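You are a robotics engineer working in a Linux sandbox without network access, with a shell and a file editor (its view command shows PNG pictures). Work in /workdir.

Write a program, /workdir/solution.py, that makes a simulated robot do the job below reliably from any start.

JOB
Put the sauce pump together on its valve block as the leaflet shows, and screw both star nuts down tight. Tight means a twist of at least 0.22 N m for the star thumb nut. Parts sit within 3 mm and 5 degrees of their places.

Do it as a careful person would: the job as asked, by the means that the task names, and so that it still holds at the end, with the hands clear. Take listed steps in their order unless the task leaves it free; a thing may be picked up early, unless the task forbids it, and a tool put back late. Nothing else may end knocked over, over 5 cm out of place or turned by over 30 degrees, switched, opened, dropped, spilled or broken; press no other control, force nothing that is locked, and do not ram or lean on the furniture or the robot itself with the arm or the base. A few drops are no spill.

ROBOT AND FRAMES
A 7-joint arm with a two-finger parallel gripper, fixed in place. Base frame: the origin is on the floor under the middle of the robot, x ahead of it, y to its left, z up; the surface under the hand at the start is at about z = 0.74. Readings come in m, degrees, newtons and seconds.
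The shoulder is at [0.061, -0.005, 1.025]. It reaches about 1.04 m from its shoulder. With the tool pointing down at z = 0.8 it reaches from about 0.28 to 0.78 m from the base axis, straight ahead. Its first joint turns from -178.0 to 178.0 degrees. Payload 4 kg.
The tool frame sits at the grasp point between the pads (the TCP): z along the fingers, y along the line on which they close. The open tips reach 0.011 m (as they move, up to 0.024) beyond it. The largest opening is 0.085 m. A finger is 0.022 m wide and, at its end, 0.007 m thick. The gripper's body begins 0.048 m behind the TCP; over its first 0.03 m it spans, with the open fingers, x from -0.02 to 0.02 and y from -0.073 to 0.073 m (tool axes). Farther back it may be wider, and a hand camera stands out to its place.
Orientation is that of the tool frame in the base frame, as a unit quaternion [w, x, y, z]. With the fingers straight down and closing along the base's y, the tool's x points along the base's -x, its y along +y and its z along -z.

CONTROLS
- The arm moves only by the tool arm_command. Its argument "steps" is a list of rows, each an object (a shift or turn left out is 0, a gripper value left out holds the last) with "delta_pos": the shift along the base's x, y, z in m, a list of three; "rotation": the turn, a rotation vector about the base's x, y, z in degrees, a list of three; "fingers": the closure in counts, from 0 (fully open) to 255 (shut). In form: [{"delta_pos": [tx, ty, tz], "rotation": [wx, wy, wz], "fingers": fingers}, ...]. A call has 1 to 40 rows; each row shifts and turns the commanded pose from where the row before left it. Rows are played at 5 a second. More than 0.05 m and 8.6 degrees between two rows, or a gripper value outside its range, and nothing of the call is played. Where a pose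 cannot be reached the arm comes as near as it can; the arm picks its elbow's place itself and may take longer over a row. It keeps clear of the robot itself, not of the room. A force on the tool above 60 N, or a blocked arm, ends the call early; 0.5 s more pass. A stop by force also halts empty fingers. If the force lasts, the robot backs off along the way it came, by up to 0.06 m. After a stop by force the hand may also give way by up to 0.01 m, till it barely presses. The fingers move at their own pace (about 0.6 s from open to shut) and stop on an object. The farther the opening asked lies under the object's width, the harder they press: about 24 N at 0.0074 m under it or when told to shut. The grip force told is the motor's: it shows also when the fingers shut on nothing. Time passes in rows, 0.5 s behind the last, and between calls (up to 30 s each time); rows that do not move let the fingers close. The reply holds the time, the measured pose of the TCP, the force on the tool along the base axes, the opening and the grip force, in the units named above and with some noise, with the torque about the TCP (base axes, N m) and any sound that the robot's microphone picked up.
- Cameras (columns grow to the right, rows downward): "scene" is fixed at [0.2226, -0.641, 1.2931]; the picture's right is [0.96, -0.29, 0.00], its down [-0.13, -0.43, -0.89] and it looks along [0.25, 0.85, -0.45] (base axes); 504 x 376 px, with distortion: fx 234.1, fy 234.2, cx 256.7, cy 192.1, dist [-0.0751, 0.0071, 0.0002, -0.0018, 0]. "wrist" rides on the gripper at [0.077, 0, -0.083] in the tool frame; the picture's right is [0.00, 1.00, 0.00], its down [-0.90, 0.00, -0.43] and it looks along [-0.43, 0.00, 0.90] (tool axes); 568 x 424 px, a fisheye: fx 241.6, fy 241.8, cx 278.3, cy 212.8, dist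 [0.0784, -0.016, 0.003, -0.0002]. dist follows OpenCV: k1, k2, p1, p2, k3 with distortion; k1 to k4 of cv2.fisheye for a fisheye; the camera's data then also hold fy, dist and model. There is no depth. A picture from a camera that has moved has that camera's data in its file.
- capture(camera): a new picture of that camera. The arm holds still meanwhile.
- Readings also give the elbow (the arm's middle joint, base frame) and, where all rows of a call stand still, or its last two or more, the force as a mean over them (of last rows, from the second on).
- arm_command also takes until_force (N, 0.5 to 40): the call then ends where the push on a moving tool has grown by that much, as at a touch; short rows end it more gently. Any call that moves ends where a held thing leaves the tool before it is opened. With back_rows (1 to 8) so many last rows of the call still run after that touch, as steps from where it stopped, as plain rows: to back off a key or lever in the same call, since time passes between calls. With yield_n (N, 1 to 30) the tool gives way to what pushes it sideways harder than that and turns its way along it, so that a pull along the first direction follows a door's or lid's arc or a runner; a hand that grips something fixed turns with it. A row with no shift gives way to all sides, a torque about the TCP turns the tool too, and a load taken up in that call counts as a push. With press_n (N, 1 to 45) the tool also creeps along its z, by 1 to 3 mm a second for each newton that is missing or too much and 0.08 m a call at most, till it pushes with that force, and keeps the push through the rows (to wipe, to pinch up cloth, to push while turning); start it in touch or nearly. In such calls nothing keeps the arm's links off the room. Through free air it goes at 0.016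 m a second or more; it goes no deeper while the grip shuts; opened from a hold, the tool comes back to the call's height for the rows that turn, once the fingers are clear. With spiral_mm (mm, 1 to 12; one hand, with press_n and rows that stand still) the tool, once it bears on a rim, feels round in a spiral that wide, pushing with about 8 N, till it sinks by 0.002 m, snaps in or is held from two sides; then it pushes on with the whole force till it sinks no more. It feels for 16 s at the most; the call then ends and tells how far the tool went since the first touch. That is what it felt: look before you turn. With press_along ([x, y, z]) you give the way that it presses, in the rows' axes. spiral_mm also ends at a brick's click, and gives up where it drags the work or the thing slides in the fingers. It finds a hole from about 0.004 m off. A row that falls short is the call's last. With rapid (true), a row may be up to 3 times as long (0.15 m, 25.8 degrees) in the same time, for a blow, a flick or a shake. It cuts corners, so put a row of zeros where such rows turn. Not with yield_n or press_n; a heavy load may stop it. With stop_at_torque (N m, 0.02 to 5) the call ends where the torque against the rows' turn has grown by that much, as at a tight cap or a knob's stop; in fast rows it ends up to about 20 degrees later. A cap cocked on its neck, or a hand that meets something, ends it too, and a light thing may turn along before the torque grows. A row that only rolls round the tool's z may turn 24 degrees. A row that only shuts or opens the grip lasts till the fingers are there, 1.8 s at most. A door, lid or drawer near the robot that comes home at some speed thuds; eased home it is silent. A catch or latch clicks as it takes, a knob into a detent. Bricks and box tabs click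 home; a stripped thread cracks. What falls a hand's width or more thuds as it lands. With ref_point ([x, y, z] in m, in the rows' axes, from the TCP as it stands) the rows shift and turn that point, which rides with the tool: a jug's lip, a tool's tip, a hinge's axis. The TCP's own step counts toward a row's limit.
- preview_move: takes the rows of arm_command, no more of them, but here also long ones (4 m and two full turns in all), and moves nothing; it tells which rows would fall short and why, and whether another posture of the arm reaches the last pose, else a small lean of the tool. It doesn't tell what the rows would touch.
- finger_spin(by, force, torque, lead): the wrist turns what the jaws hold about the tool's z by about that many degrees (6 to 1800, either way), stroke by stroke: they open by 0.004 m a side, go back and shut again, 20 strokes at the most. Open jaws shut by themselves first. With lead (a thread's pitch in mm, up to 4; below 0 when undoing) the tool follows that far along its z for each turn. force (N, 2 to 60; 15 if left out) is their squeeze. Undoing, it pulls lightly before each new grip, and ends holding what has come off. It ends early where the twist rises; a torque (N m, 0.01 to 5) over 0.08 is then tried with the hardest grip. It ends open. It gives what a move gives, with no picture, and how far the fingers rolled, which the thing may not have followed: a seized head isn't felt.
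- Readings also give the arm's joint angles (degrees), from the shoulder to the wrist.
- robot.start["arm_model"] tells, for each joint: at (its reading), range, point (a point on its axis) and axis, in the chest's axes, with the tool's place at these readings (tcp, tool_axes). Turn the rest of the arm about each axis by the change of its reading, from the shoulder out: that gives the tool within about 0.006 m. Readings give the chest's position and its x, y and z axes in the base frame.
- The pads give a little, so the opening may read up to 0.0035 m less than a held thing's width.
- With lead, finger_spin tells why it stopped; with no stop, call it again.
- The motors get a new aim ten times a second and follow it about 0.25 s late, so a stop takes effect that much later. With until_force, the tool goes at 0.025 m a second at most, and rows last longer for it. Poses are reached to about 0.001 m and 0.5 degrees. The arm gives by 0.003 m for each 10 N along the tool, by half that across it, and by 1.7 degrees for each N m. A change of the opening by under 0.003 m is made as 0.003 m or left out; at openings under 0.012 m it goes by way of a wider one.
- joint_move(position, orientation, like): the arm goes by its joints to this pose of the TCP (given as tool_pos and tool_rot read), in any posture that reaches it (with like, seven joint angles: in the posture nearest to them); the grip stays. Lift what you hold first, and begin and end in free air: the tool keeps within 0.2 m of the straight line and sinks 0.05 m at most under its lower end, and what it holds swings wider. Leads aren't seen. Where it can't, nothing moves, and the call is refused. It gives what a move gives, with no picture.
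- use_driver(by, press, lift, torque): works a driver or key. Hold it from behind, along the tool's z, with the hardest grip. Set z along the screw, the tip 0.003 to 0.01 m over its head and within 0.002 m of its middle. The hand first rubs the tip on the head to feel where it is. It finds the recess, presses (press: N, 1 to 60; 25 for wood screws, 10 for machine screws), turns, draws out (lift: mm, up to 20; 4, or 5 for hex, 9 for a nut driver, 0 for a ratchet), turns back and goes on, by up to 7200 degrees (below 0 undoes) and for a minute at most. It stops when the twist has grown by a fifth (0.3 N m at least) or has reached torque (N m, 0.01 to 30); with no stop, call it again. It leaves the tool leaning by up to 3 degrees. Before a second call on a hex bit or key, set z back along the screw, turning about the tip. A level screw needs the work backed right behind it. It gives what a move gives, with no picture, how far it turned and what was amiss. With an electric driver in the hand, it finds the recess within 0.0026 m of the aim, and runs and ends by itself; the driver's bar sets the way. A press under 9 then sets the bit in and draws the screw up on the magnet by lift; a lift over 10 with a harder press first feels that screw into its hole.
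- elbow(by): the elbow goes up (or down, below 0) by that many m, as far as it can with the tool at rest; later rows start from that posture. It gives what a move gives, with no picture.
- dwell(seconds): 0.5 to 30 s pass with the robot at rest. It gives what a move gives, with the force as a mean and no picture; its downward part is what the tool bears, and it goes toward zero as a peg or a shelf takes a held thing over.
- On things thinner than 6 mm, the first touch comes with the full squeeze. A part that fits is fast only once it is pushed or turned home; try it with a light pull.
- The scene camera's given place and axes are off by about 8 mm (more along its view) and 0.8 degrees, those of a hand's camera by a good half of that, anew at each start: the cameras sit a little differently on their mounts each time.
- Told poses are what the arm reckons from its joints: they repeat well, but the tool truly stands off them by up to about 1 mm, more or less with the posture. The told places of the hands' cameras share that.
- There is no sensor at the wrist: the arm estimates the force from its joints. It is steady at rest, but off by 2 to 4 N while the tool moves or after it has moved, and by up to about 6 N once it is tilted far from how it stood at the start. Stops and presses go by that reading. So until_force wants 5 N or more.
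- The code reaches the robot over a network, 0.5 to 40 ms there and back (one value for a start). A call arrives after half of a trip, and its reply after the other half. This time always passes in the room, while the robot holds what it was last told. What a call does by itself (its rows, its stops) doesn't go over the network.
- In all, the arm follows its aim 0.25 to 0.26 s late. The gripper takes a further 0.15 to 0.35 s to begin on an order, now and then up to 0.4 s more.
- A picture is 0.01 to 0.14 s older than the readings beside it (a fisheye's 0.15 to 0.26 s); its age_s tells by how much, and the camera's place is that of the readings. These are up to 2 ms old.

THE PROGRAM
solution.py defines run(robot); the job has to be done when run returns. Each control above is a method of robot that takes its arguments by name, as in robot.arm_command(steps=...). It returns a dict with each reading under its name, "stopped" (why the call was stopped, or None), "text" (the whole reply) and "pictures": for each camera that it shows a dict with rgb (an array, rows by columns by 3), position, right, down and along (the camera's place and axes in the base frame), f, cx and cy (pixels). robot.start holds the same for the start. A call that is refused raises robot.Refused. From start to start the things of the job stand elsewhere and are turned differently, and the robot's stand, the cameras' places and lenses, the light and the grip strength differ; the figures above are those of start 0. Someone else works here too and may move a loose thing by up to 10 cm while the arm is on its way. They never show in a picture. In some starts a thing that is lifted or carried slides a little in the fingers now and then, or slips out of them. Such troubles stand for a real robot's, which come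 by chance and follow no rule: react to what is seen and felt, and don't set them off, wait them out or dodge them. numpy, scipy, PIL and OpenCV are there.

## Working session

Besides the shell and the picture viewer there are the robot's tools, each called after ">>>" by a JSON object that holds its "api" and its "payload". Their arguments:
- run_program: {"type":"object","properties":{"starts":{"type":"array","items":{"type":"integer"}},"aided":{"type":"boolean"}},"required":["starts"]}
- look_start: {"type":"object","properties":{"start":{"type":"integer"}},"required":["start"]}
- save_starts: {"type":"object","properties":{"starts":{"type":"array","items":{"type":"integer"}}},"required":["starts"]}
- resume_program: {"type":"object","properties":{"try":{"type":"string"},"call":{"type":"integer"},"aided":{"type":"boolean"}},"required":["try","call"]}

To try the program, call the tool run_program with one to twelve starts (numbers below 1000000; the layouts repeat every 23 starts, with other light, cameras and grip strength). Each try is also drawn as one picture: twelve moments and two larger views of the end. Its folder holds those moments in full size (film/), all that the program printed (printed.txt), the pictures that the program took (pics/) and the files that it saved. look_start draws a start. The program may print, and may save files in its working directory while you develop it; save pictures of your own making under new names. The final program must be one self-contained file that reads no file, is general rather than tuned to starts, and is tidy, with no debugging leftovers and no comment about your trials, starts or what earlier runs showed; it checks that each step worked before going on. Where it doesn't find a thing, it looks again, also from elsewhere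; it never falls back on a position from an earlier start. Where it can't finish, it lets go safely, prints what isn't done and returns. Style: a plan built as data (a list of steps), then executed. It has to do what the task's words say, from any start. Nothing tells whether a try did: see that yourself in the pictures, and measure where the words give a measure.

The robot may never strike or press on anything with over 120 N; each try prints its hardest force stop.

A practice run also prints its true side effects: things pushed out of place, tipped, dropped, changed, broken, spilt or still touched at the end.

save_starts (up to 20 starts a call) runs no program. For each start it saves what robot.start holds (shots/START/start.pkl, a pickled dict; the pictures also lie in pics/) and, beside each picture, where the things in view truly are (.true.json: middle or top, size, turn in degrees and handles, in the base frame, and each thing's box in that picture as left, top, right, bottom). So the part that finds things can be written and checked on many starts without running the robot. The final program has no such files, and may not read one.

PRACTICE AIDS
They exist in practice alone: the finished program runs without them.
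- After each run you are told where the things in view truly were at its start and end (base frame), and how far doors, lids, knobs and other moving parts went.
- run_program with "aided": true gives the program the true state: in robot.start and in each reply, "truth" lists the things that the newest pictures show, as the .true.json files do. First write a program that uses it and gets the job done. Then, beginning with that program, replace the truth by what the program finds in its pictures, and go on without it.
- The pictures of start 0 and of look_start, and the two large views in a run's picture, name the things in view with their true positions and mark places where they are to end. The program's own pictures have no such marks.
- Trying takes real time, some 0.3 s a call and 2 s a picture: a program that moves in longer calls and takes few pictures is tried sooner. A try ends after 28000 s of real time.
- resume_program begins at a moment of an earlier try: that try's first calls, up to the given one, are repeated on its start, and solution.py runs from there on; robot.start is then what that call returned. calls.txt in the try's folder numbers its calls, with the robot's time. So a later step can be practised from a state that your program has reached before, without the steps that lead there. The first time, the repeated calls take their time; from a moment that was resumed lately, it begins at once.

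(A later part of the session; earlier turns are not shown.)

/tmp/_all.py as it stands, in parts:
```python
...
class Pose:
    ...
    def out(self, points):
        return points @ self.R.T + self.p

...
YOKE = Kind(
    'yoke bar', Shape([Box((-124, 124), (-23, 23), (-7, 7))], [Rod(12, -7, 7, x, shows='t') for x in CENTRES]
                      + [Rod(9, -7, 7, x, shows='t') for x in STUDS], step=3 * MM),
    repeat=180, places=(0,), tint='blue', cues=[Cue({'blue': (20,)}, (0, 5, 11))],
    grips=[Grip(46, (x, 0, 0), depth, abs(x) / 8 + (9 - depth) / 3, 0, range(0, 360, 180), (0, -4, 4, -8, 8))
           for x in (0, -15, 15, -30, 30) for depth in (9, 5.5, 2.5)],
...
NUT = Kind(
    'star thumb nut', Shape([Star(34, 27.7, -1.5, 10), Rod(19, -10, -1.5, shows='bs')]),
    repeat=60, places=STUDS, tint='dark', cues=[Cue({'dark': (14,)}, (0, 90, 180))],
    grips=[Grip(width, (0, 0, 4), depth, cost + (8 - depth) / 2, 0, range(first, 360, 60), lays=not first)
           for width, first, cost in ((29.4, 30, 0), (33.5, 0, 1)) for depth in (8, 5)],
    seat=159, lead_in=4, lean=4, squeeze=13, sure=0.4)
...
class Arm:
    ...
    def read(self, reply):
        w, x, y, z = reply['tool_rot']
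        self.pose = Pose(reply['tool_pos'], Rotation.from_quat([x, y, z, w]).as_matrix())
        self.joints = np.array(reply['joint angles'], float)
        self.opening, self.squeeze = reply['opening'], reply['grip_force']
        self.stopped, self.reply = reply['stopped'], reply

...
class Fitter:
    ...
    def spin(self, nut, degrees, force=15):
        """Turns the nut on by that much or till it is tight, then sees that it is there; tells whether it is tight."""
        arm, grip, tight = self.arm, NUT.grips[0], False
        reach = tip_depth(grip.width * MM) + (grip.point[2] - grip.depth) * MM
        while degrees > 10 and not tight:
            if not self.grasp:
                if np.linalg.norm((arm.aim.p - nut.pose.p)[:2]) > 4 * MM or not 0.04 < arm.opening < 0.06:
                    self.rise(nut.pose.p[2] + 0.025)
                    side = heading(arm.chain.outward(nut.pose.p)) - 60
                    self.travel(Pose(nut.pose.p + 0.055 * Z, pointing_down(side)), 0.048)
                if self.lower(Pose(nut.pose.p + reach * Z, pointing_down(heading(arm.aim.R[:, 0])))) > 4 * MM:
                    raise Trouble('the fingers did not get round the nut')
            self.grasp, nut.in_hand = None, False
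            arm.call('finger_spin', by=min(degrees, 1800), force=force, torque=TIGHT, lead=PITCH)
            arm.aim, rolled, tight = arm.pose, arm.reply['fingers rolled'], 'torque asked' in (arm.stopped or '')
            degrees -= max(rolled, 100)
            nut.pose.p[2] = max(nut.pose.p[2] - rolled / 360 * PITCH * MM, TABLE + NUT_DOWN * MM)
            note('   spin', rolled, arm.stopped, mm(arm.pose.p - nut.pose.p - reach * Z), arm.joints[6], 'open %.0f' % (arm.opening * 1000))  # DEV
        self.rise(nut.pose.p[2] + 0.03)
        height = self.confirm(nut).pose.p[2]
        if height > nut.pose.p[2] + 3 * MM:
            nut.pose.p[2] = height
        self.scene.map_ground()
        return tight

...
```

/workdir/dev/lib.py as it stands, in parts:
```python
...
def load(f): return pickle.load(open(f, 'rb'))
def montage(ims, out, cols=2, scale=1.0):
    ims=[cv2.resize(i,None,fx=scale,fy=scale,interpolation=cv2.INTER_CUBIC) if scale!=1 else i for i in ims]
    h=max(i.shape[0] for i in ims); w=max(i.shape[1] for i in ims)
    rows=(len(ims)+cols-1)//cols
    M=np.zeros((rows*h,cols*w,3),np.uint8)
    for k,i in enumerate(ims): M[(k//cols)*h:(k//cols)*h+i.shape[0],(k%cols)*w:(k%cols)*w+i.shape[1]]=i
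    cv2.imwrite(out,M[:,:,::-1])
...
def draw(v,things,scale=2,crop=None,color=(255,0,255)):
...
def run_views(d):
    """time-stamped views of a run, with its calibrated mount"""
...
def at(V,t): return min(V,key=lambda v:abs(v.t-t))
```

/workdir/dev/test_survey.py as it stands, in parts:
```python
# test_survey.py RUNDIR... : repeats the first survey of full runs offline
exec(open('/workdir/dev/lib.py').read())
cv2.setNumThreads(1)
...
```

```bash
cd /workdir; python3 dev/sumlog.py '021_start*' 12
```

```text
== 021_start50
   cylinder 218.1 sighting 0.38 481 -0.2 0.2 -0.5/-0.1 0.1 -0.0 | TRUE 0.4 0.4 -0.0 tilt 0 (0)
   cylinder 239.6 sighting 0.41 477 0.2 0.3 -0.6/0.0 0.2 -0.0 | TRUE 0.4 0.4 -0.0 tilt 0 (0)
   piston 297.3 hold 0.71 -0.0 -0.0 1.9/-0.0 -0.5 0.0 | 0.73 -0.4 -0.0 2.5/-0.1 -0.5 -0.0 | A TRUE 1.1 -1.0 1.5 tilt 0 (1)
   piston 342.4 aside piston [ 424. -376. 755.2] tilt 90 drop 0.0
   piston 363.9 round [ 424. -376. 755.2] piston 0.76 tilt 99 lacking 0
   piston 402.2 aside piston [452. 236. 784.5] tilt 0 drop 0.0
   nut 479.6 hold 0.48 0.5 -0.0 0.8/-0.1 -0.3 -0.1 | 0.74 1.3 0.1 -3.8/0.3 26.5 0.0 | A TRUE 0.5 -0.7 0.9 tilt 1 (31)
   nut 483.7 hold 0.37 -0.0 0.0 2.9/0.1 0.2 0.1 | 0.66 -0.6 0.1 -0.6/0.2 31.4 -0.0 | A TRUE -0.0 -0.4 -0.3 tilt 31 (1)
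   nut 489.2 left 0.3 0.3 3.4/0.2 -0.2 -0.3 | [0.1, 0.1, 0.8] [
   nut 494.2 stop lag 0.0 stopped in row 2: it sank and bears again, or is held from two sides; the commanded pose is now the measured one [-0.8, -0.3, -
   nut 494.2 spiral -1.7 3.7 -5.1/-0.0 0.3 -0.2 | stopped in row 2: it sank and bea
   nut 573.7 sighting 0.75 264 0.3 0.2 -2.4/-0.0 0.0 11.3 | TRUE 1.3 0.4 -4.5 tilt 0 (0)
   RuntimeError: dev time cap
   real 3009 cpu 112
== 021_start52
   cylinder 221.6 sighting 0.31 444 0.4 -0.4 -0.5/-0.0 0.1 0.0 | TRUE 1.0 0.5 -0.0 tilt 0 (0)
   piston 303.9 stop lag 0.0 stopped in row 5: the held thing left the tool; the commanded pose is now the measured one [-1.9, 0.4, -1.0]
   fit the piston at 0: the piston left the fingers
   piston 321.0 sighting -0.02 165 0.0 0.3 0.0/0.0 -0.1 -0.0 | TRUE -0.0 -56.5 0.5 tilt 0 (0)
   piston 321.0 round [739.3 41.3 866.2] nut 0.74 tilt 0 piston 0.68 tilt 99 piston 0.85
   piston 367.1 aside piston [522. 120. 755.2] tilt 90 drop 0.0
   piston 389.9 round [522. 120. 755.2] piston 0.75 tilt 100 lacking 0
   piston 421.6 aside piston [ 462. -380. 784.5] tilt 0 drop 0.0
   The pump is put together and both nuts are tight.
   real 1475 cpu 96
== 021_start53
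    81.3 round [ 375.1 -474.2 779.7] bar 0.92 tilt 2 ball 0.91 tilt 0 ball 0.93 t
   ball 140.6 hold 0.68 -0.1 -0.0 -3.4/-0.0 0.0 0.0 | 0.76 -1.9 -0.0 -0.9/0.0 -0.0 -0.0 | A TRUE 0.6 -1.1 -3.7 tilt 16 (0)
   cylinder 269.9 aside pump cylinder [ 332. -320. 775.] tilt 0 drop 0.0
   cylinder 277.8 stop lag 0.0 stopped in row 36: the held thing left the tool; the commanded pose is now the measured one [-3.8, -0.5, -1.4]
   fit the pump cylinder at 0: the pump cylinder left the fingers
   cylinder 291.9 round [ 410. -443.1 874.1] bar 0.92 tilt 2 cylinder 0.79 tilt 90 lackin
   cylinder 317.4 aside pump cylinder [ 324. -384. 775.] tilt 0 drop 0.0
   fit the pump cylinder at 58: no pump cylinder was found that the hand could take
   cylinder 374.5 sighting 0.04 765 -0.2 -0.3 0.1/-0.3 0.1 0.0 | TRUE -59.1 0.2 -0.0 tilt 180 (0)
   cylinder 374.5 round [ 365.1 -512.9 759.6] bar 0.92 tilt 2 piston 0.77 tilt 0 cylinder 
   fit the pump cylinder at 58: no pump cylinder was found that the hand could take
   cylinder 392.6 sighting 0.04 749 -0.2 -0.4 -0.2/-0.2 0.4 -0.0 | TRUE -59.1 0.2 -0.0 tilt 180 (0)
   Not done: fit the pump cylinder at 58; fit the piston at -58; fit the piston at 0; fit the piston at 58; fit the yoke bar at 0; fi
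   real 587 cpu 73
== 021_start65
   ring 207.2 hold 0.93 -0.4 0.0 1.6/0.0 -0.2 -0.1 | 0.93 -0.4 -0.0 1.7/0.0 -2.1 -0.1 | A TRUE -0.4 -0.3 2.6 tilt 0 (0)
   piston 319.9 stop lag 0.0 stopped in row 5: the held thing left the tool; the commanded pose is now the measured one [1.3, 1.1, 1.3]
   fit the piston at 0: the piston left the fingers
   piston 337.0 round [590.5 102.6 867.6] bar 0.91 tilt 12 piston 0.83 tilt 0 lacking 0
   The pump is put together and both nuts are tight.
   real 1345 cpu 66
== 021_start66
   nut 429.1 aside star thumb nut [ 594. -326. 750.] tilt 0 drop 0.0
   The pump is put together and both nuts are tight.
   real 1224 cpu 52
== 021_start67
   ball 84.6 hold 0.78 -0.1 0.0 -2.4/-0.0 0.0 0.0 | 0.81 -1.6 -0.0 -0.4/0.0 -0.0 -0.0 | A TRUE 0.7 -0.1 -1.9 tilt 1 (0)
   ball 122.3 hold 0.74 -0.1 -0.0 -2.7/0.0 0.0 -0.0 | 0.80 -1.4 -0.0 -1.0/0.0 0.0 -0.0 | A TRUE 0.4 -0.3 -3.1 tilt 8 (0)
   piston 332.6 hold 0.70 0.6 0.0 -4.5/-0.1 -0.2 -0.0 | 0.77 -0.1 -0.0 -0.8/0.0 -4.1 0.0 | A TRUE 0.4 -0.3 0.3 tilt 0 (1)
   piston 332.6 aside piston [500. 450. 784.5] tilt 0 drop 0.0
   piston 335.9 stop lag 0.0 stopped in row 13: the held thing left the tool; the commanded pose is now the measured one [-0.1, -0.6, 0.1]
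   fit the piston at 58: the piston left the fingers
   piston 350.0 round [ 573.2 249. 1007.5] piston 0.65 tilt 100 lacking 0
   piston 392.6 aside piston [ 452. -146. 784.5] tilt 0 drop 0.0
   nut 545.9 aside star thumb nut [ 432. -506. 750.] tilt 0 drop 0.9
   The pump is put together and both nuts are tight.
   real 1376 cpu 92
== 021_start68
   piston 297.9 hold 0.84 0.0 0.1 2.6/-0.1 0.1 0.0 | 0.84 0.1 0.1 2.4/-0.1 0.0 -0.0 | A TRUE 1.4 0.1 1.1 tilt 0 (0)
   nut 445.6 aside star thumb nut [ 648. -220. 750.] tilt 0 drop 1.3
   The pump is put together and both nuts are tight.
   real 1302 cpu 70
hold ball 0.04/0.74/0.86; hold cylinder 0.50/0.73/0.88; hold nut 0.37/0.73/0.83; hold piston 0.53/0.80/0.89; hold ring 0.76/0.86/0.94; hold yoke 0.90/0.93/0.95; left cylinder -1.40/-0.65/0.20; left nut -0.70/0.10/3.40; left piston -2.20/-0.50/0.40; left yoke -1.70/-0.85/-0.20; sight ball 0.63/0.69/0.72; sight cylinder 0.04/0.52/0.88; sight nut 0.65/0.73/0.78; sight piston -0.02/0.65/0.74; sight ring 0.84/0.91/0.95; sight yoke 0.86/0.88/0.90
```

```bash
cd /workdir; awk '$1>465 || !/^ *[0-9]/' runs/021_start50/log.txt | grep -v "stop lag.*as much as" | cut -c1-165 | head -50
```

```text
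 467.2    sighting 0.86 791 -0.1 -0.0 -0.8/0.1 -0.0 -0.1 | TRUE 0.4 0.4 -0.0 tilt 0 (0)
 467.2 grasp star thumb nut [ 619.7 -245.3  758.1] tilt 0 cost 0.1 slant 0 grip 0 open 47
 470.8    watch star thumb nut True 0.92 (0.73) 0.1 0.7 1.8/13.6 -6.8 0.4 | TRUE 0.2 -0.5 -2.0 tilt 0 (15)
 470.8 grasp star thumb nut [ 619.8 -244.5  760. ] tilt 15 cost 1.3 slant 15 grip 0 open 47
 472.6    watch star thumb nut True 0.79 (0.73) -0.0 -0.1 -0.8/12.9 -9.4 -1.9 | TRUE 0.3 -0.4 -1.2 tilt 0 (31)
 477.8    closed 29.1 32.6 off -0.0 0.9 -0.2/-0.1 0.3 0.2 |
 477.8    taken 0.31 1.0 -0.3 -0.6/0.0 -0.0 -3.2 | TRUE 0.1 -0.9 0.9 tilt 1 (31)
 479.6    hold 0.48 0.5 -0.0 0.8/-0.1 -0.3 -0.1 | 0.74 1.3 0.1 -3.8/0.3 26.5 0.0 | A TRUE 0.5 -0.7 0.9 tilt 1 (31)
 479.6 seat star thumb nut cost 0.0 drop 0.0
 483.7    hold 0.37 -0.0 0.0 2.9/0.1 0.2 0.1 | 0.66 -0.6 0.1 -0.6/0.2 31.4 -0.0 | A TRUE -0.0 -0.4 -0.3 tilt 31 (1)
 483.7    block 0.1 0.2 0.5/-0.0 -0.0 -0.1 | 0.82 450
 489.2    left 0.3 0.3 3.4/0.2 -0.2 -0.3 | [0.1, 0.1, 0.8] [0.05, 0.13, 0.11]
 494.2    stop lag 0.0 stopped in row 2: it sank and bears again, or is held from two sides; the commanded pose is now the measured one [-0.8, -0.3, -0.2]
 494.2    spiral -1.7 3.7 -5.1/-0.0 0.3 -0.2 | stopped in row 2: it sank and bears again, or is held from two sides; the commanded pose is now the measured one
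 494.9    left -3.1
 560.6    spin 670.0 the grip shut on nothing [1.7 6.1 9.3] -15.9 open 0
 572.4    spin 50.0 None [ 0.  -0.7 -0.2] -98.2 open 44
 573.7    sighting 0.75 264 0.3 0.2 -2.4/-0.0 0.0 11.3 | TRUE 1.3 0.4 -4.5 tilt 0 (0)
 573.7 grasp star thumb nut [436.8 130.5 750. ] tilt 0 cost 0.9 slant 0 grip 0 open 47
 576.3    watch star thumb nut True 0.74 (0.74) 0.0 0.6 0.0/0.0 0.0 -0.3 | TRUE 0.1 -0.0 -0.0 tilt 0 (0)
 576.3 grasp star thumb nut [436.9 131.  750. ] tilt 0 cost 0.8 slant 0 grip 0 open 47
 578.0    watch star thumb nut True 0.72 (0.74) 0.1 0.2 0.0/0.0 0.0 -0.1 | TRUE 0.1 -0.2 -0.0 tilt 0 (0)
 582.2    closed 29.1 32.9 off 0.7 -0.0 -0.1/0.3 -0.0 0.1 |
 582.2    taken 0.71 -0.5 0.2 -0.3/0.1 -0.1 0.1 | TRUE 0.7 -0.6 0.2 tilt 0 (0)
 584.0    hold 0.83 -0.0 0.1 -0.0/-0.0 0.0 0.0 | 0.83 -0.0 0.1 -0.0/-0.0 0.1 0.0 | A TRUE 0.5 -0.7 -0.5 tilt 0 (0)
 584.0 seat star thumb nut cost 0.0 drop 0.0
 587.2    hold 0.78 -0.0 0.1 0.0/-0.0 0.1 0.0 | 0.78 -0.0 0.1 0.1/-0.0 0.2 0.0 | A TRUE 0.6 -0.1 0.4 tilt 0 (0)
 587.2    block -0.3 0.1 0.4/0.0 0.0 0.0 | 0.62 100
 591.9    left 0.1 1.0 0.1/-0.1 0.2 0.1 | [0.1, 0.3, -0.5] [0.16, 0.18, 0.06]
 650.5    spin 720.0 None [0.3 0.2 0.9] -102.9 open 44
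 651.8    sighting 0.72 276 -0.3 0.3 1.6/-0.1 -0.1 -0.9 | TRUE 0.4 0.4 0.5 tilt 0 (0)
 714.8    spin 790.0 None [-0.   0.7  0. ] -164.9 open 44
 746.6    spin 305.0 None [0.2 0.6 0.6] -116.7 open 44
 747.9    sighting 0.76 270 -0.1 0.3 1.3/-0.1 0.0 44.4 | TRUE 0.4 0.4 0.3 tilt 0 (0)
 818.7    spin 860.0 None [-0.2  0.6  3.8] -175.6 open 47
 849.3    spin 245.0 None [-0.2 -0.1  1.1] -73.8 open 44
 850.6    sighting 0.77 269 -0.3 0.2 0.4/-0.0 -0.0 35.3 | TRUE 0.3 -0.6 -0.7 tilt 0 (0)
 917.0    spin 830.0 None [-0.6  0.3  0.6] -170.8 open 44
 977.3    spin 670.0 None [ 0.4  0.1 -0.2] -127.1 open 44
 978.6    sighting 0.70 270 0.3 0.1 1.3/0.0 0.0 34.9 | TRUE 1.3 0.4 0.0 tilt 0 (0)
tighten the nut at -108 mm: the nut did not get tight
1002.7 round [595.5  11.8 945. ]  lacking 0
1074.4    spin 860.0 None [-0.8  0.5  0. ] -174.5 open 50
1135.9    spin 640.0 None [-1.1 -0.2 -0.6] -104.9 open 50
1137.2    sighting 0.73 283 -0.6 0.4 0.9/-0.1 0.0 37.7 | TRUE -0.7 0.4 0.0 tilt 0 (0)
tighten the nut at -108 mm: the nut did not get tight
1154.3 round [593.6  11.  942.7]  lacking 0
1225.7    spin 860.0 None [-0.3  0.5  0. ] -174.0 open 50
1287.2    spin 640.0 None [ 0.2  0.4 -0.3] -104.8 open 50
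1288.5    sighting 0.72 283 -0.2 0.2 0.5/-0.0 0.1 41.3 | TRUE 0.3 -0.6 0.0 tilt 0 (0)
```

```bash
cd /workdir && awk '($1>240 && $1<376) || !/^ *[0-9]/' runs/021_start53/log.txt | grep -v "stop lag.*as much as" | grep -E "grasp|aside|round|taken|hold|fit" | cut -c1-175 | head -30
```

```text
 241.3 grasp pump cylinder [ 441.2 -655.6  759.7] tilt 90 cost 19.3 slant 32 grip 0 open 66
 257.0 grasp pump cylinder [ 441.3 -655.5  759.5] tilt 90 cost 19.3 slant 32 grip 0 open 66
 268.0    taken 0.72 -1.5 0.2 -1.3/-0.0 0.0 -0.2 | TRUE 1.2 -0.3 0.2 tilt 90 (90)
 269.9    hold 0.74 0.0 -0.0 -0.0/0.1 0.1 0.1 | 0.74 0.1 -0.0 -0.1/0.1 0.1 0.1 | A TRUE 0.9 -0.4 0.1 tilt 90 (90)
 269.9 aside pump cylinder [ 332. -320.  775.] tilt 0 drop 0.0
fit the pump cylinder at 0 mm along the block: the pump cylinder left the fingers
 291.9 round [ 410.  -443.1  874.1] bar 0.92 tilt 2 cylinder 0.79 tilt 90 lacking 0
 291.9 grasp pump cylinder [ 575.7 -265.   760. ] tilt 89 cost 16.4 slant 32 grip 0 open 58
 300.1 grasp pump cylinder [ 575.3 -265.   760.2] tilt 89 cost 16.3 slant 32 grip 0 open 58
 315.6    taken 0.76 -0.2 0.6 -1.6/-0.1 -0.5 -0.5 | TRUE 1.0 -0.1 0.5 tilt 90 (90)
 317.4    hold 0.51 -0.0 0.0 0.0/-0.1 0.1 -0.1 | 0.50 -0.1 0.0 0.1/-0.1 0.0 -0.1 | A TRUE 1.2 -0.5 0.1 tilt 90 (90)
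 317.4 aside pump cylinder [ 324. -384.  775.] tilt 0 drop 0.0
 322.9    hold 0.88 -0.0 -0.1 -0.0/0.1 -0.1 0.2 | 0.88 -0.0 -0.1 -0.1/0.1 -0.1 0.2 | A TRUE 1.2 -0.3 0.4 tilt 180 (0)
 328.3 grasp pump cylinder [ 324. -384.  775.] tilt 0 cost 0.1 slant 0 grip 0 open 58
 331.4 grasp pump cylinder [ 323.7 -384.4  775. ] tilt 0 cost 0.0 slant 0 grip 0 open 58
 338.4    taken 0.73 0.4 0.4 0.2/-0.2 0.0 0.0 | TRUE 0.4 -0.7 -0.1 tilt 180 (0)
 340.2    hold 0.64 -0.0 0.0 -0.1/0.1 -0.1 0.0 | 0.64 0.0 -0.0 -0.1/0.1 -0.1 0.0 | A TRUE 1.2 -0.6 0.3 tilt 180 (0)
 343.1    hold 0.63 -0.0 -0.0 0.0/-0.1 0.1 -0.0 | 0.63 -0.1 -0.0 0.1/-0.1 0.1 0.0 | A TRUE 1.3 -0.5 -0.1 tilt 180 (0)
fit the pump cylinder at 58 mm along the block: no pump cylinder was found that the hand could take
 374.5 round [ 365.1 -512.9  759.6] bar 0.92 tilt 2 piston 0.77 tilt 0 cylinder 0.74 tilt 90 lacking 0
fit the pump cylinder at 58 mm along the block: no pump cylinder was found that the hand could take
fit the pump cylinder at 58 mm along the block: no pump cylinder was found that the hand could take
fit the pump cylinder at 58 mm along the block: no pump cylinder was found that the hand could take
fit the pump cylinder at 58 mm along the block: no pump cylinder was found that the hand could take
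fit the pump cylinder at 58 mm along the block: no pump cylinder was found that the hand could take
fit the pump cylinder at 58 mm along the block: no pump cylinder was found that the hand could take
fit the pump cylinder at 58 mm along the block: no pump cylinder was found that the hand could take
Not done: fit the pump cylinder at 58 mm along the block; fit the piston at -58 mm along the block; fit the piston at 0 mm along the block; fit the piston at 58 mm along the b
```

View /workdir/runs/021_start53/film.png

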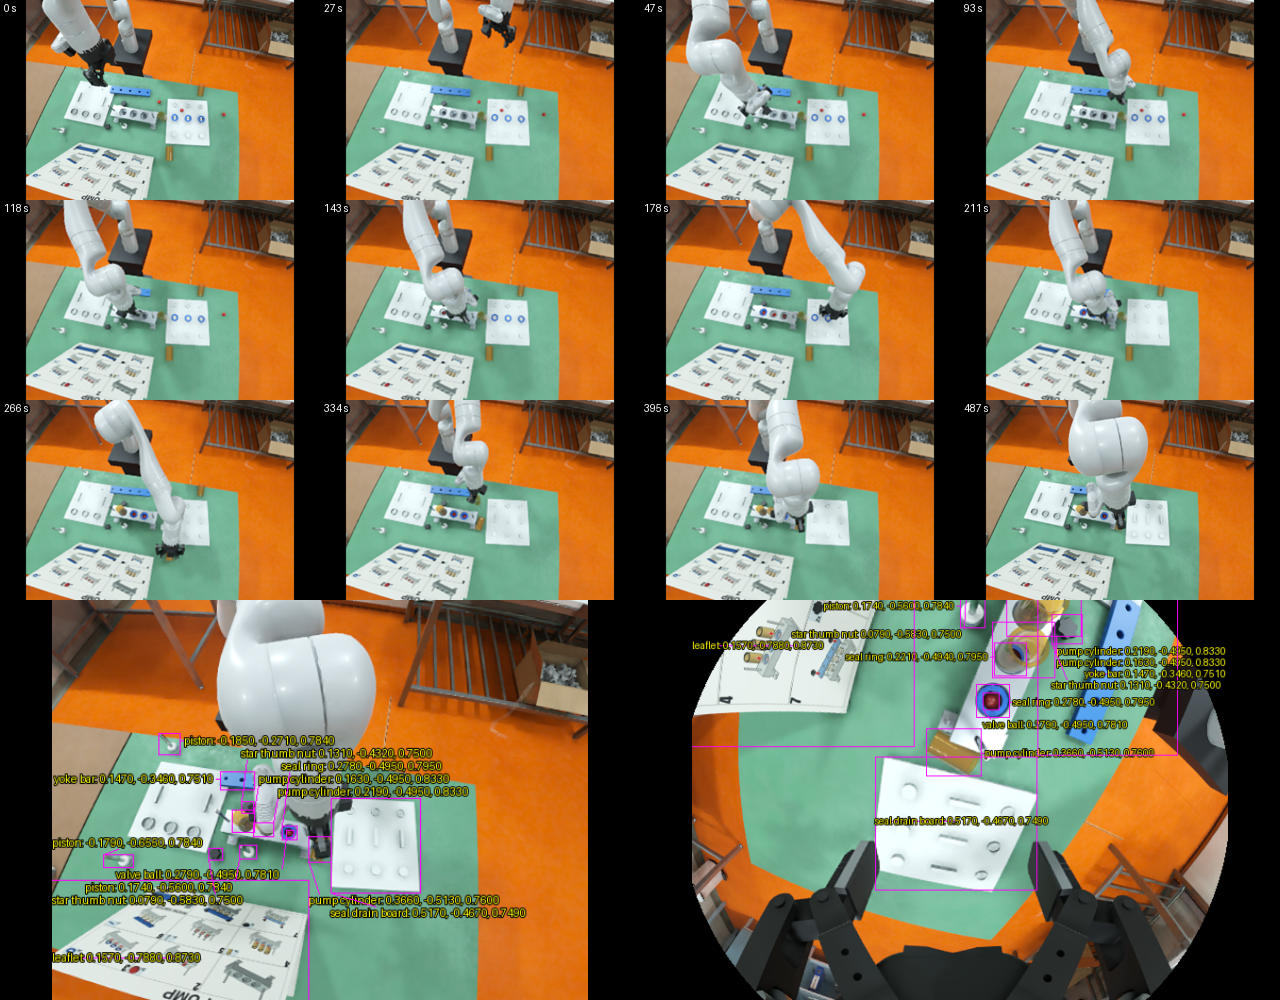

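```bash
cd /workdir && cat > /tmp/t.py <<'EOF'
exec(open('/workdir/dev/lib.py').read())
ims=[]
with open('runs/021_start50/rec.pkl','rb') as f:
    while True:
        try: name,kw,rep=pickle.load(f)
        except Exception: break
        t=rep.get('time_s',0)
        s=[(k,rep[k]) for k in rep if 'sound' in k or 'heard' in k]
        if s: print(t,s)
        if name=='finger_spin' and t<600 or (name=='finger_spin' and 900<t<920): print(t,kw,rep['text'][:420].replace('\n',' | '))
V=run_views('runs/021_start50')
for v in V:
    if 480<v.t<1010:
        print(round(v.t),[(t['centre'],t['yaw'],t['tilt']) for t in v.truth if t['name'] in(NUT.name,YOKE.name) and t['centre'][2]>0.86 and t['centre'][1]<0.15])
for t in (470.8,472.6,477.8,483.7,573.7,978.6):
    v=at(V,t); c=[x for x in v.truth if x['name']==NUT.name]; c=min(c,key=lambda x:np.linalg.norm(x['centre']-v.tool.p))
    ims.append(draw(v,[],2,(c['centre'],(70,70))))
montage(ims,'/tmp/m.png',6)
EOF
python3 /tmp/t.py | cut -c1-520; grep -h taken runs/0{19,20,21}_start*/log.txt | awk '{print $3}' | sort -n | head -12 | tr '\n' ' '
```

```text
560.6 {'by': 720, 'force': 15, 'torque': 0.32, 'lead': 1.25} time_s: 560.6 | tool_pos: [0.5964, 0.0177, 0.9258] | tool_rot: [-0.003, 0.992, -0.122, -0.011] | ft_force: [-0.4, 0.7, -1.0] | mean force: [0.29, 0.16, 0.16] | wrist_torque: [-0.15, -0.15, 0.07] | opening: 0.0 | grip_force: 24.5 | joint angles: [0.8, 37.3, -1.2, 76.0, 0.2, 67.9, -15.9] | elbow: [0.3151, -0.0022, 1.3601] | chest position: [-0.0001, -0.0001, 1.0248] | chest axes: [[1.0, 0.0, 0.0], [0.0, 1.0, 0.0], [0.0, 0.0, 1.0]] | fingers r
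572.4 {'by': 50.0, 'force': 15, 'torque': 0.32, 'lead': 1.25} time_s: 572.4 | tool_pos: [0.5947, 0.0109, 0.9161] | tool_rot: [-0.001, -0.584, 0.812, 0.0] | ft_force: [-0.6, -0.7, 0.4] | mean force: [-0.7, -0.77, 0.32] | wrist_torque: [0.03, 0.0, -0.06] | opening: 0.0445 | grip_force: 0.0 | joint angles: [13.9, 37.7, 22.6, 79.4, -14.9, 66.0, -98.2] | elbow: [0.3131, 0.057, 1.356] | chest position: [-0.0001, -0.0001, 1.0248] | chest axes: [[1.0, 0.0, 0.0], [0.0, 1.0, 0.0], [0.0, 0.0, 1.0]] | fingers rol
917.0 {'by': 1500, 'force': 40, 'torque': 0.32, 'lead': 1.25} time_s: 917.0 | tool_pos: [0.5941, 0.0119, 0.9124] | tool_rot: [-0.003, 0.126, 0.992, -0.003] | ft_force: [-0.8, 0.0, -1.5] | mean force: [-0.77, 0.13, -1.27] | wrist_torque: [0.06, -0.05, 0.12] | opening: 0.0445 | grip_force: 0.0 | joint angles: [27.4, 43.4, 48.5, 80.2, -32.5, 71.2, -170.8] | elbow: [0.3231, 0.1281, 1.327] | chest position: [-0.0001, -0.0001, 1.0248] | chest axes: [[1.0, 0.0, 0.0], [0.0, 1.0, 0.0], [0.0, 0.0, 1.0]] | finge
484 [([0.595, 0.12, 0.875], 90.0, 0), ([0.594, 0.015, 0.917], -126.0, 31)]
574 [([0.595, 0.12, 0.875], 90.0, 0), ([0.596, 0.012, 0.892], -108.0, 0)]
576 [([0.595, 0.12, 0.875], 90.0, 0), ([0.596, 0.012, 0.892], -108.0, 0)]
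578 [([0.595, 0.12, 0.875], 90.0, 0), ([0.596, 0.012, 0.892], -108.0, 0)]
582 [([0.595, 0.12, 0.875], 90.0, 0), ([0.596, 0.012, 0.892], -108.0, 0)]
584 [([0.595, 0.12, 0.875], 90.0, 0), ([0.596, 0.012, 0.892], -108.0, 0)]
587 [([0.595, 0.12, 0.875], 90.0, 0), ([0.596, 0.012, 0.892], -108.0, 0)]
652 [([0.595, 0.12, 0.875], 90.0, 0), ([0.596, 0.012, 0.892], -108.0, 0)]
748 [([0.595, 0.12, 0.875], 90.0, 0), ([0.596, 0.012, 0.892], -108.0, 0)]
851 [([0.595, 0.12, 0.875], 90.0, 0), ([0.595, 0.011, 0.892], -144.0, 0)]
979 [([0.595, 0.12, 0.875], 90.0, 0), ([0.596, 0.012, 0.892], 156.0, 0)]
995 [([0.595, 0.12, 0.875], 90.0, 0), ([0.596, 0.012, 0.892], 156.0, 0)]
999 [([0.595, 0.12, 0.875], 90.0, 0), ([0.596, 0.012, 0.892], 156.0, 0)]
1003 [([0.595, 0.12, 0.875], 90.0, 0), ([0.596, 0.012, 0.892], 156.0, 0)]
0.15 0.28 0.30 0.31 0.39 0.44 0.44 0.50 0.52 0.54 0.54 0.55 
```

View /tmp/m.png

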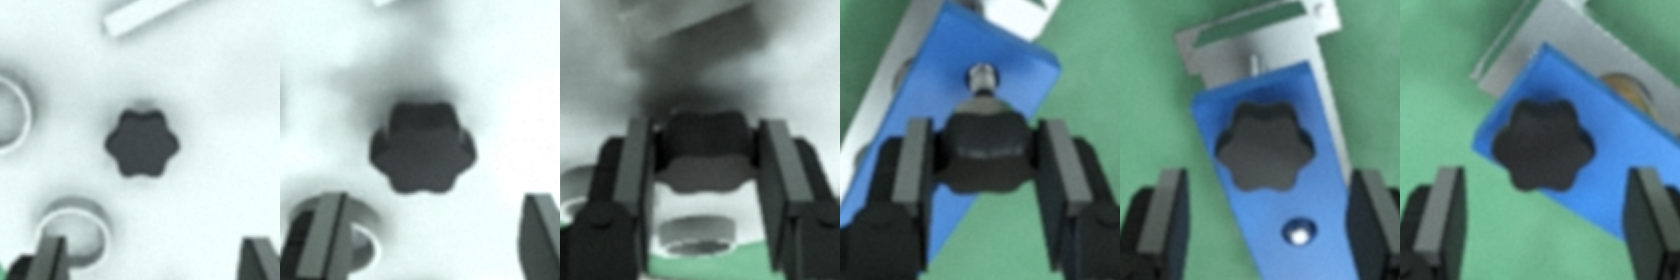

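```bash
cd /workdir && for f in runs/0{19,20,21}_start*/log.txt; do awk -v f=${f:5:11} '/ grasp /{g=$0} / taken /{ if ($3<0.5) {print f, substr(g,8,90); print "     ", $0; n=1}} / hold /{if(n){print "     ",$0;n=0}}' $f; done | cut -c1-170
```

```text
019_start35 grasp star thumb nut [ 574.4 -386.6  754.8] tilt 89 cost 31.1 slant 0 grip 2 open 52
       652.8    taken 0.44 -0.5 0.1 -0.3/-0.0 -0.5 -0.5 | TRUE 1.5 0.1 0.2 tilt 90 (90)
       654.7    hold 0.50 -0.1 -0.0 0.0/-0.1 -0.1 0.1 | 0.57 -1.9 0.0 2.6/0.0 1.2 0.0 | A TRUE 0.8 0.9 0.8 tilt 90 (90)
019_start56 grasp pump cylinder [572.1   7.3 775. ] tilt 0 cost 0.4 slant 0 grip 0 open 58
       237.9    taken 0.39 -0.5 0.0 0.8/0.1 0.3 -0.0 | TRUE 0.5 0.5 -0.0 tilt 0 (0)
       239.7    hold 0.74 -0.0 0.1 0.2/0.2 0.2 -0.0 | 0.74 0.0 0.1 0.2/0.2 0.4 -0.0 | A TRUE -0.2 0.1 -0.4 tilt 0 (0)
020_start61 grasp pump cylinder [636.2  70.2 775. ] tilt 0 cost 0.0 slant 0 grip 0 open 58
       257.5    taken 0.30 -0.9 0.2 -0.3/0.0 0.4 -0.0 | TRUE 0.8 -1.2 -0.1 tilt 0 (0)
       259.3    hold 0.68 -0.0 0.0 0.1/0.1 0.1 -0.0 | 0.68 -0.0 0.0 0.1/0.1 0.1 -0.0 | A TRUE 1.0 -1.1 -0.2 tilt 0 (0)
020_start61 grasp piston [595.8 -41.2 784.5] tilt 0 cost 0.5 slant 8 grip 0 open 28
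       306.5    taken 0.15 0.3 -0.0 -0.5/0.1 -0.3 0.0 | TRUE 0.7 0.1 -0.4 tilt 0 (1)
       308.3    hold 0.65 1.0 -0.0 -7.2/0.2 -0.2 0.0 | 0.72 -0.0 -0.0 -2.5/0.2 -3.0 0.0 | A TRUE 0.8 -0.6 -0.2 tilt 0 (1)
021_start50 grasp star thumb nut [ 619.8 -244.5  760. ] tilt 15 cost 1.3 slant 15 grip 0 open 47
       477.8    taken 0.31 1.0 -0.3 -0.6/0.0 -0.0 -3.2 | TRUE 0.1 -0.9 0.9 tilt 1 (31)
       479.6    hold 0.48 0.5 -0.0 0.8/-0.1 -0.3 -0.1 | 0.74 1.3 0.1 -3.8/0.3 26.5 0.0 | A TRUE 0.5 -0.7 0.9 tilt 1 (31)
021_start52 grasp valve ball [603.8 124.5 751. ] tilt 0 cost 11.3 slant 16 grip 3 open 32
       119.7    taken 0.44 0.8 -0.3 -0.1/0.0 0.0 0.0 | TRUE 1.0 1.4 -0.3 tilt 5 (16)
       121.5    hold 0.04 -0.1 0.0 -0.5/0.0 -0.0 -0.0 | 0.05 1.8 0.0 -2.8/0.0 -0.0 -0.0 | A TRUE 0.4 0.9 -0.5 tilt 5 (16)
021_start67 grasp piston [541.8 -70.9 784.5] tilt 0 cost 0.6 slant 8 grip 0 open 28
       330.8    taken 0.28 0.5 0.5 0.0/-0.1 -0.6 -0.0 | TRUE 0.3 0.3 -0.6 tilt 0 (1)
       332.6    hold 0.70 0.6 0.0 -4.5/-0.1 -0.2 -0.0 | 0.77 -0.1 -0.0 -0.8/0.0 -4.1 0.0 | A TRUE 0.4 -0.3 0.3 tilt 0 (1)
```

```bash
cd /workdir && for f in runs/0{14,19,20,21}_start*/log.txt; do awk -v f=${f:5:11} '/ grasp /{g=$3 " " $4} / hold /{ split($0,p,"|"); split(p[2],b," "); if (b[1]-$3>0.13) print f,g,$0}' $f; done | cut -c1-190; grep -B3 "308.3    hold" runs/020_start61/log.txt | head -1 | cut -c1-100; cat > /tmp/t.py <<'EOF'
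exec(open('/workdir/dev/lib.py').read())
ims=[]
for d,ts in (('020_start61',(306.5,308.3)),('021_start67',(330.8,332.6)),('021_start52',(119.7,121.5))):
    V=run_views('runs/'+d)
    for t in ts:
        v=at(V,t); ims.append(draw(v,[],2,(v.tool.out(np.array([0,0,0.04])),(70,80))))
montage(ims,'/tmp/m.png',6)
EOF
python3 /tmp/t.py
```

```text
014_start35 valve ball  134.3    hold 0.54 -0.0 -0.0 -0.8/-0.0 0.0 0.0 | 0.74 -3.0 0.0 3.7/0.0 -0.0 -0.0 | B TRUE -0.3 0.6 0.4 tilt 0 (0)
019_start47 piston [824.8  425.9    hold 0.58 0.9 0.0 -3.2/-0.3 -0.1 -0.1 | 0.73 1.3 -0.0 5.3/0.1 -7.9 0.0 | A TRUE 0.2 -0.6 -0.2 tilt 0 (0)
019_start48 star thumb  449.8    hold 0.72 -0.3 -0.0 0.7/0.0 -0.1 -0.0 | 0.87 1.7 0.1 -2.9/0.1 -14.0 0.1 | A TRUE -0.8 -1.1 3.7 tilt 0 (6)
019_start48 star thumb  454.0    hold 0.70 -0.3 -0.0 0.5/-0.0 -0.1 -0.1 | 0.86 1.7 0.1 -3.2/0.1 -14.0 0.2 | A TRUE -0.8 -0.7 2.6 tilt 6 (0)
020_start59 piston [829.4  382.7    hold 0.55 1.9 0.0 -4.4/-0.1 -0.4 -0.1 | 0.72 0.9 -0.0 2.4/-0.1 -4.7 -0.0 | B TRUE 0.1 -1.7 -0.8 tilt 0 (1)
021_start50 star thumb  479.6    hold 0.48 0.5 -0.0 0.8/-0.1 -0.3 -0.1 | 0.74 1.3 0.1 -3.8/0.3 26.5 0.0 | A TRUE 0.5 -0.7 0.9 tilt 1 (31)
021_start50 star thumb  483.7    hold 0.37 -0.0 0.0 2.9/0.1 0.2 0.1 | 0.66 -0.6 0.1 -0.6/0.2 31.4 -0.0 | A TRUE -0.0 -0.4 -0.3 tilt 31 (1)
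 301.7    watch piston True 0.69 (0.73) 0.1 -0.5 -0.0/0.0 0.0 -0.2 | TRUE 1.0 0.7 -0.5 tilt 0 (0)
```

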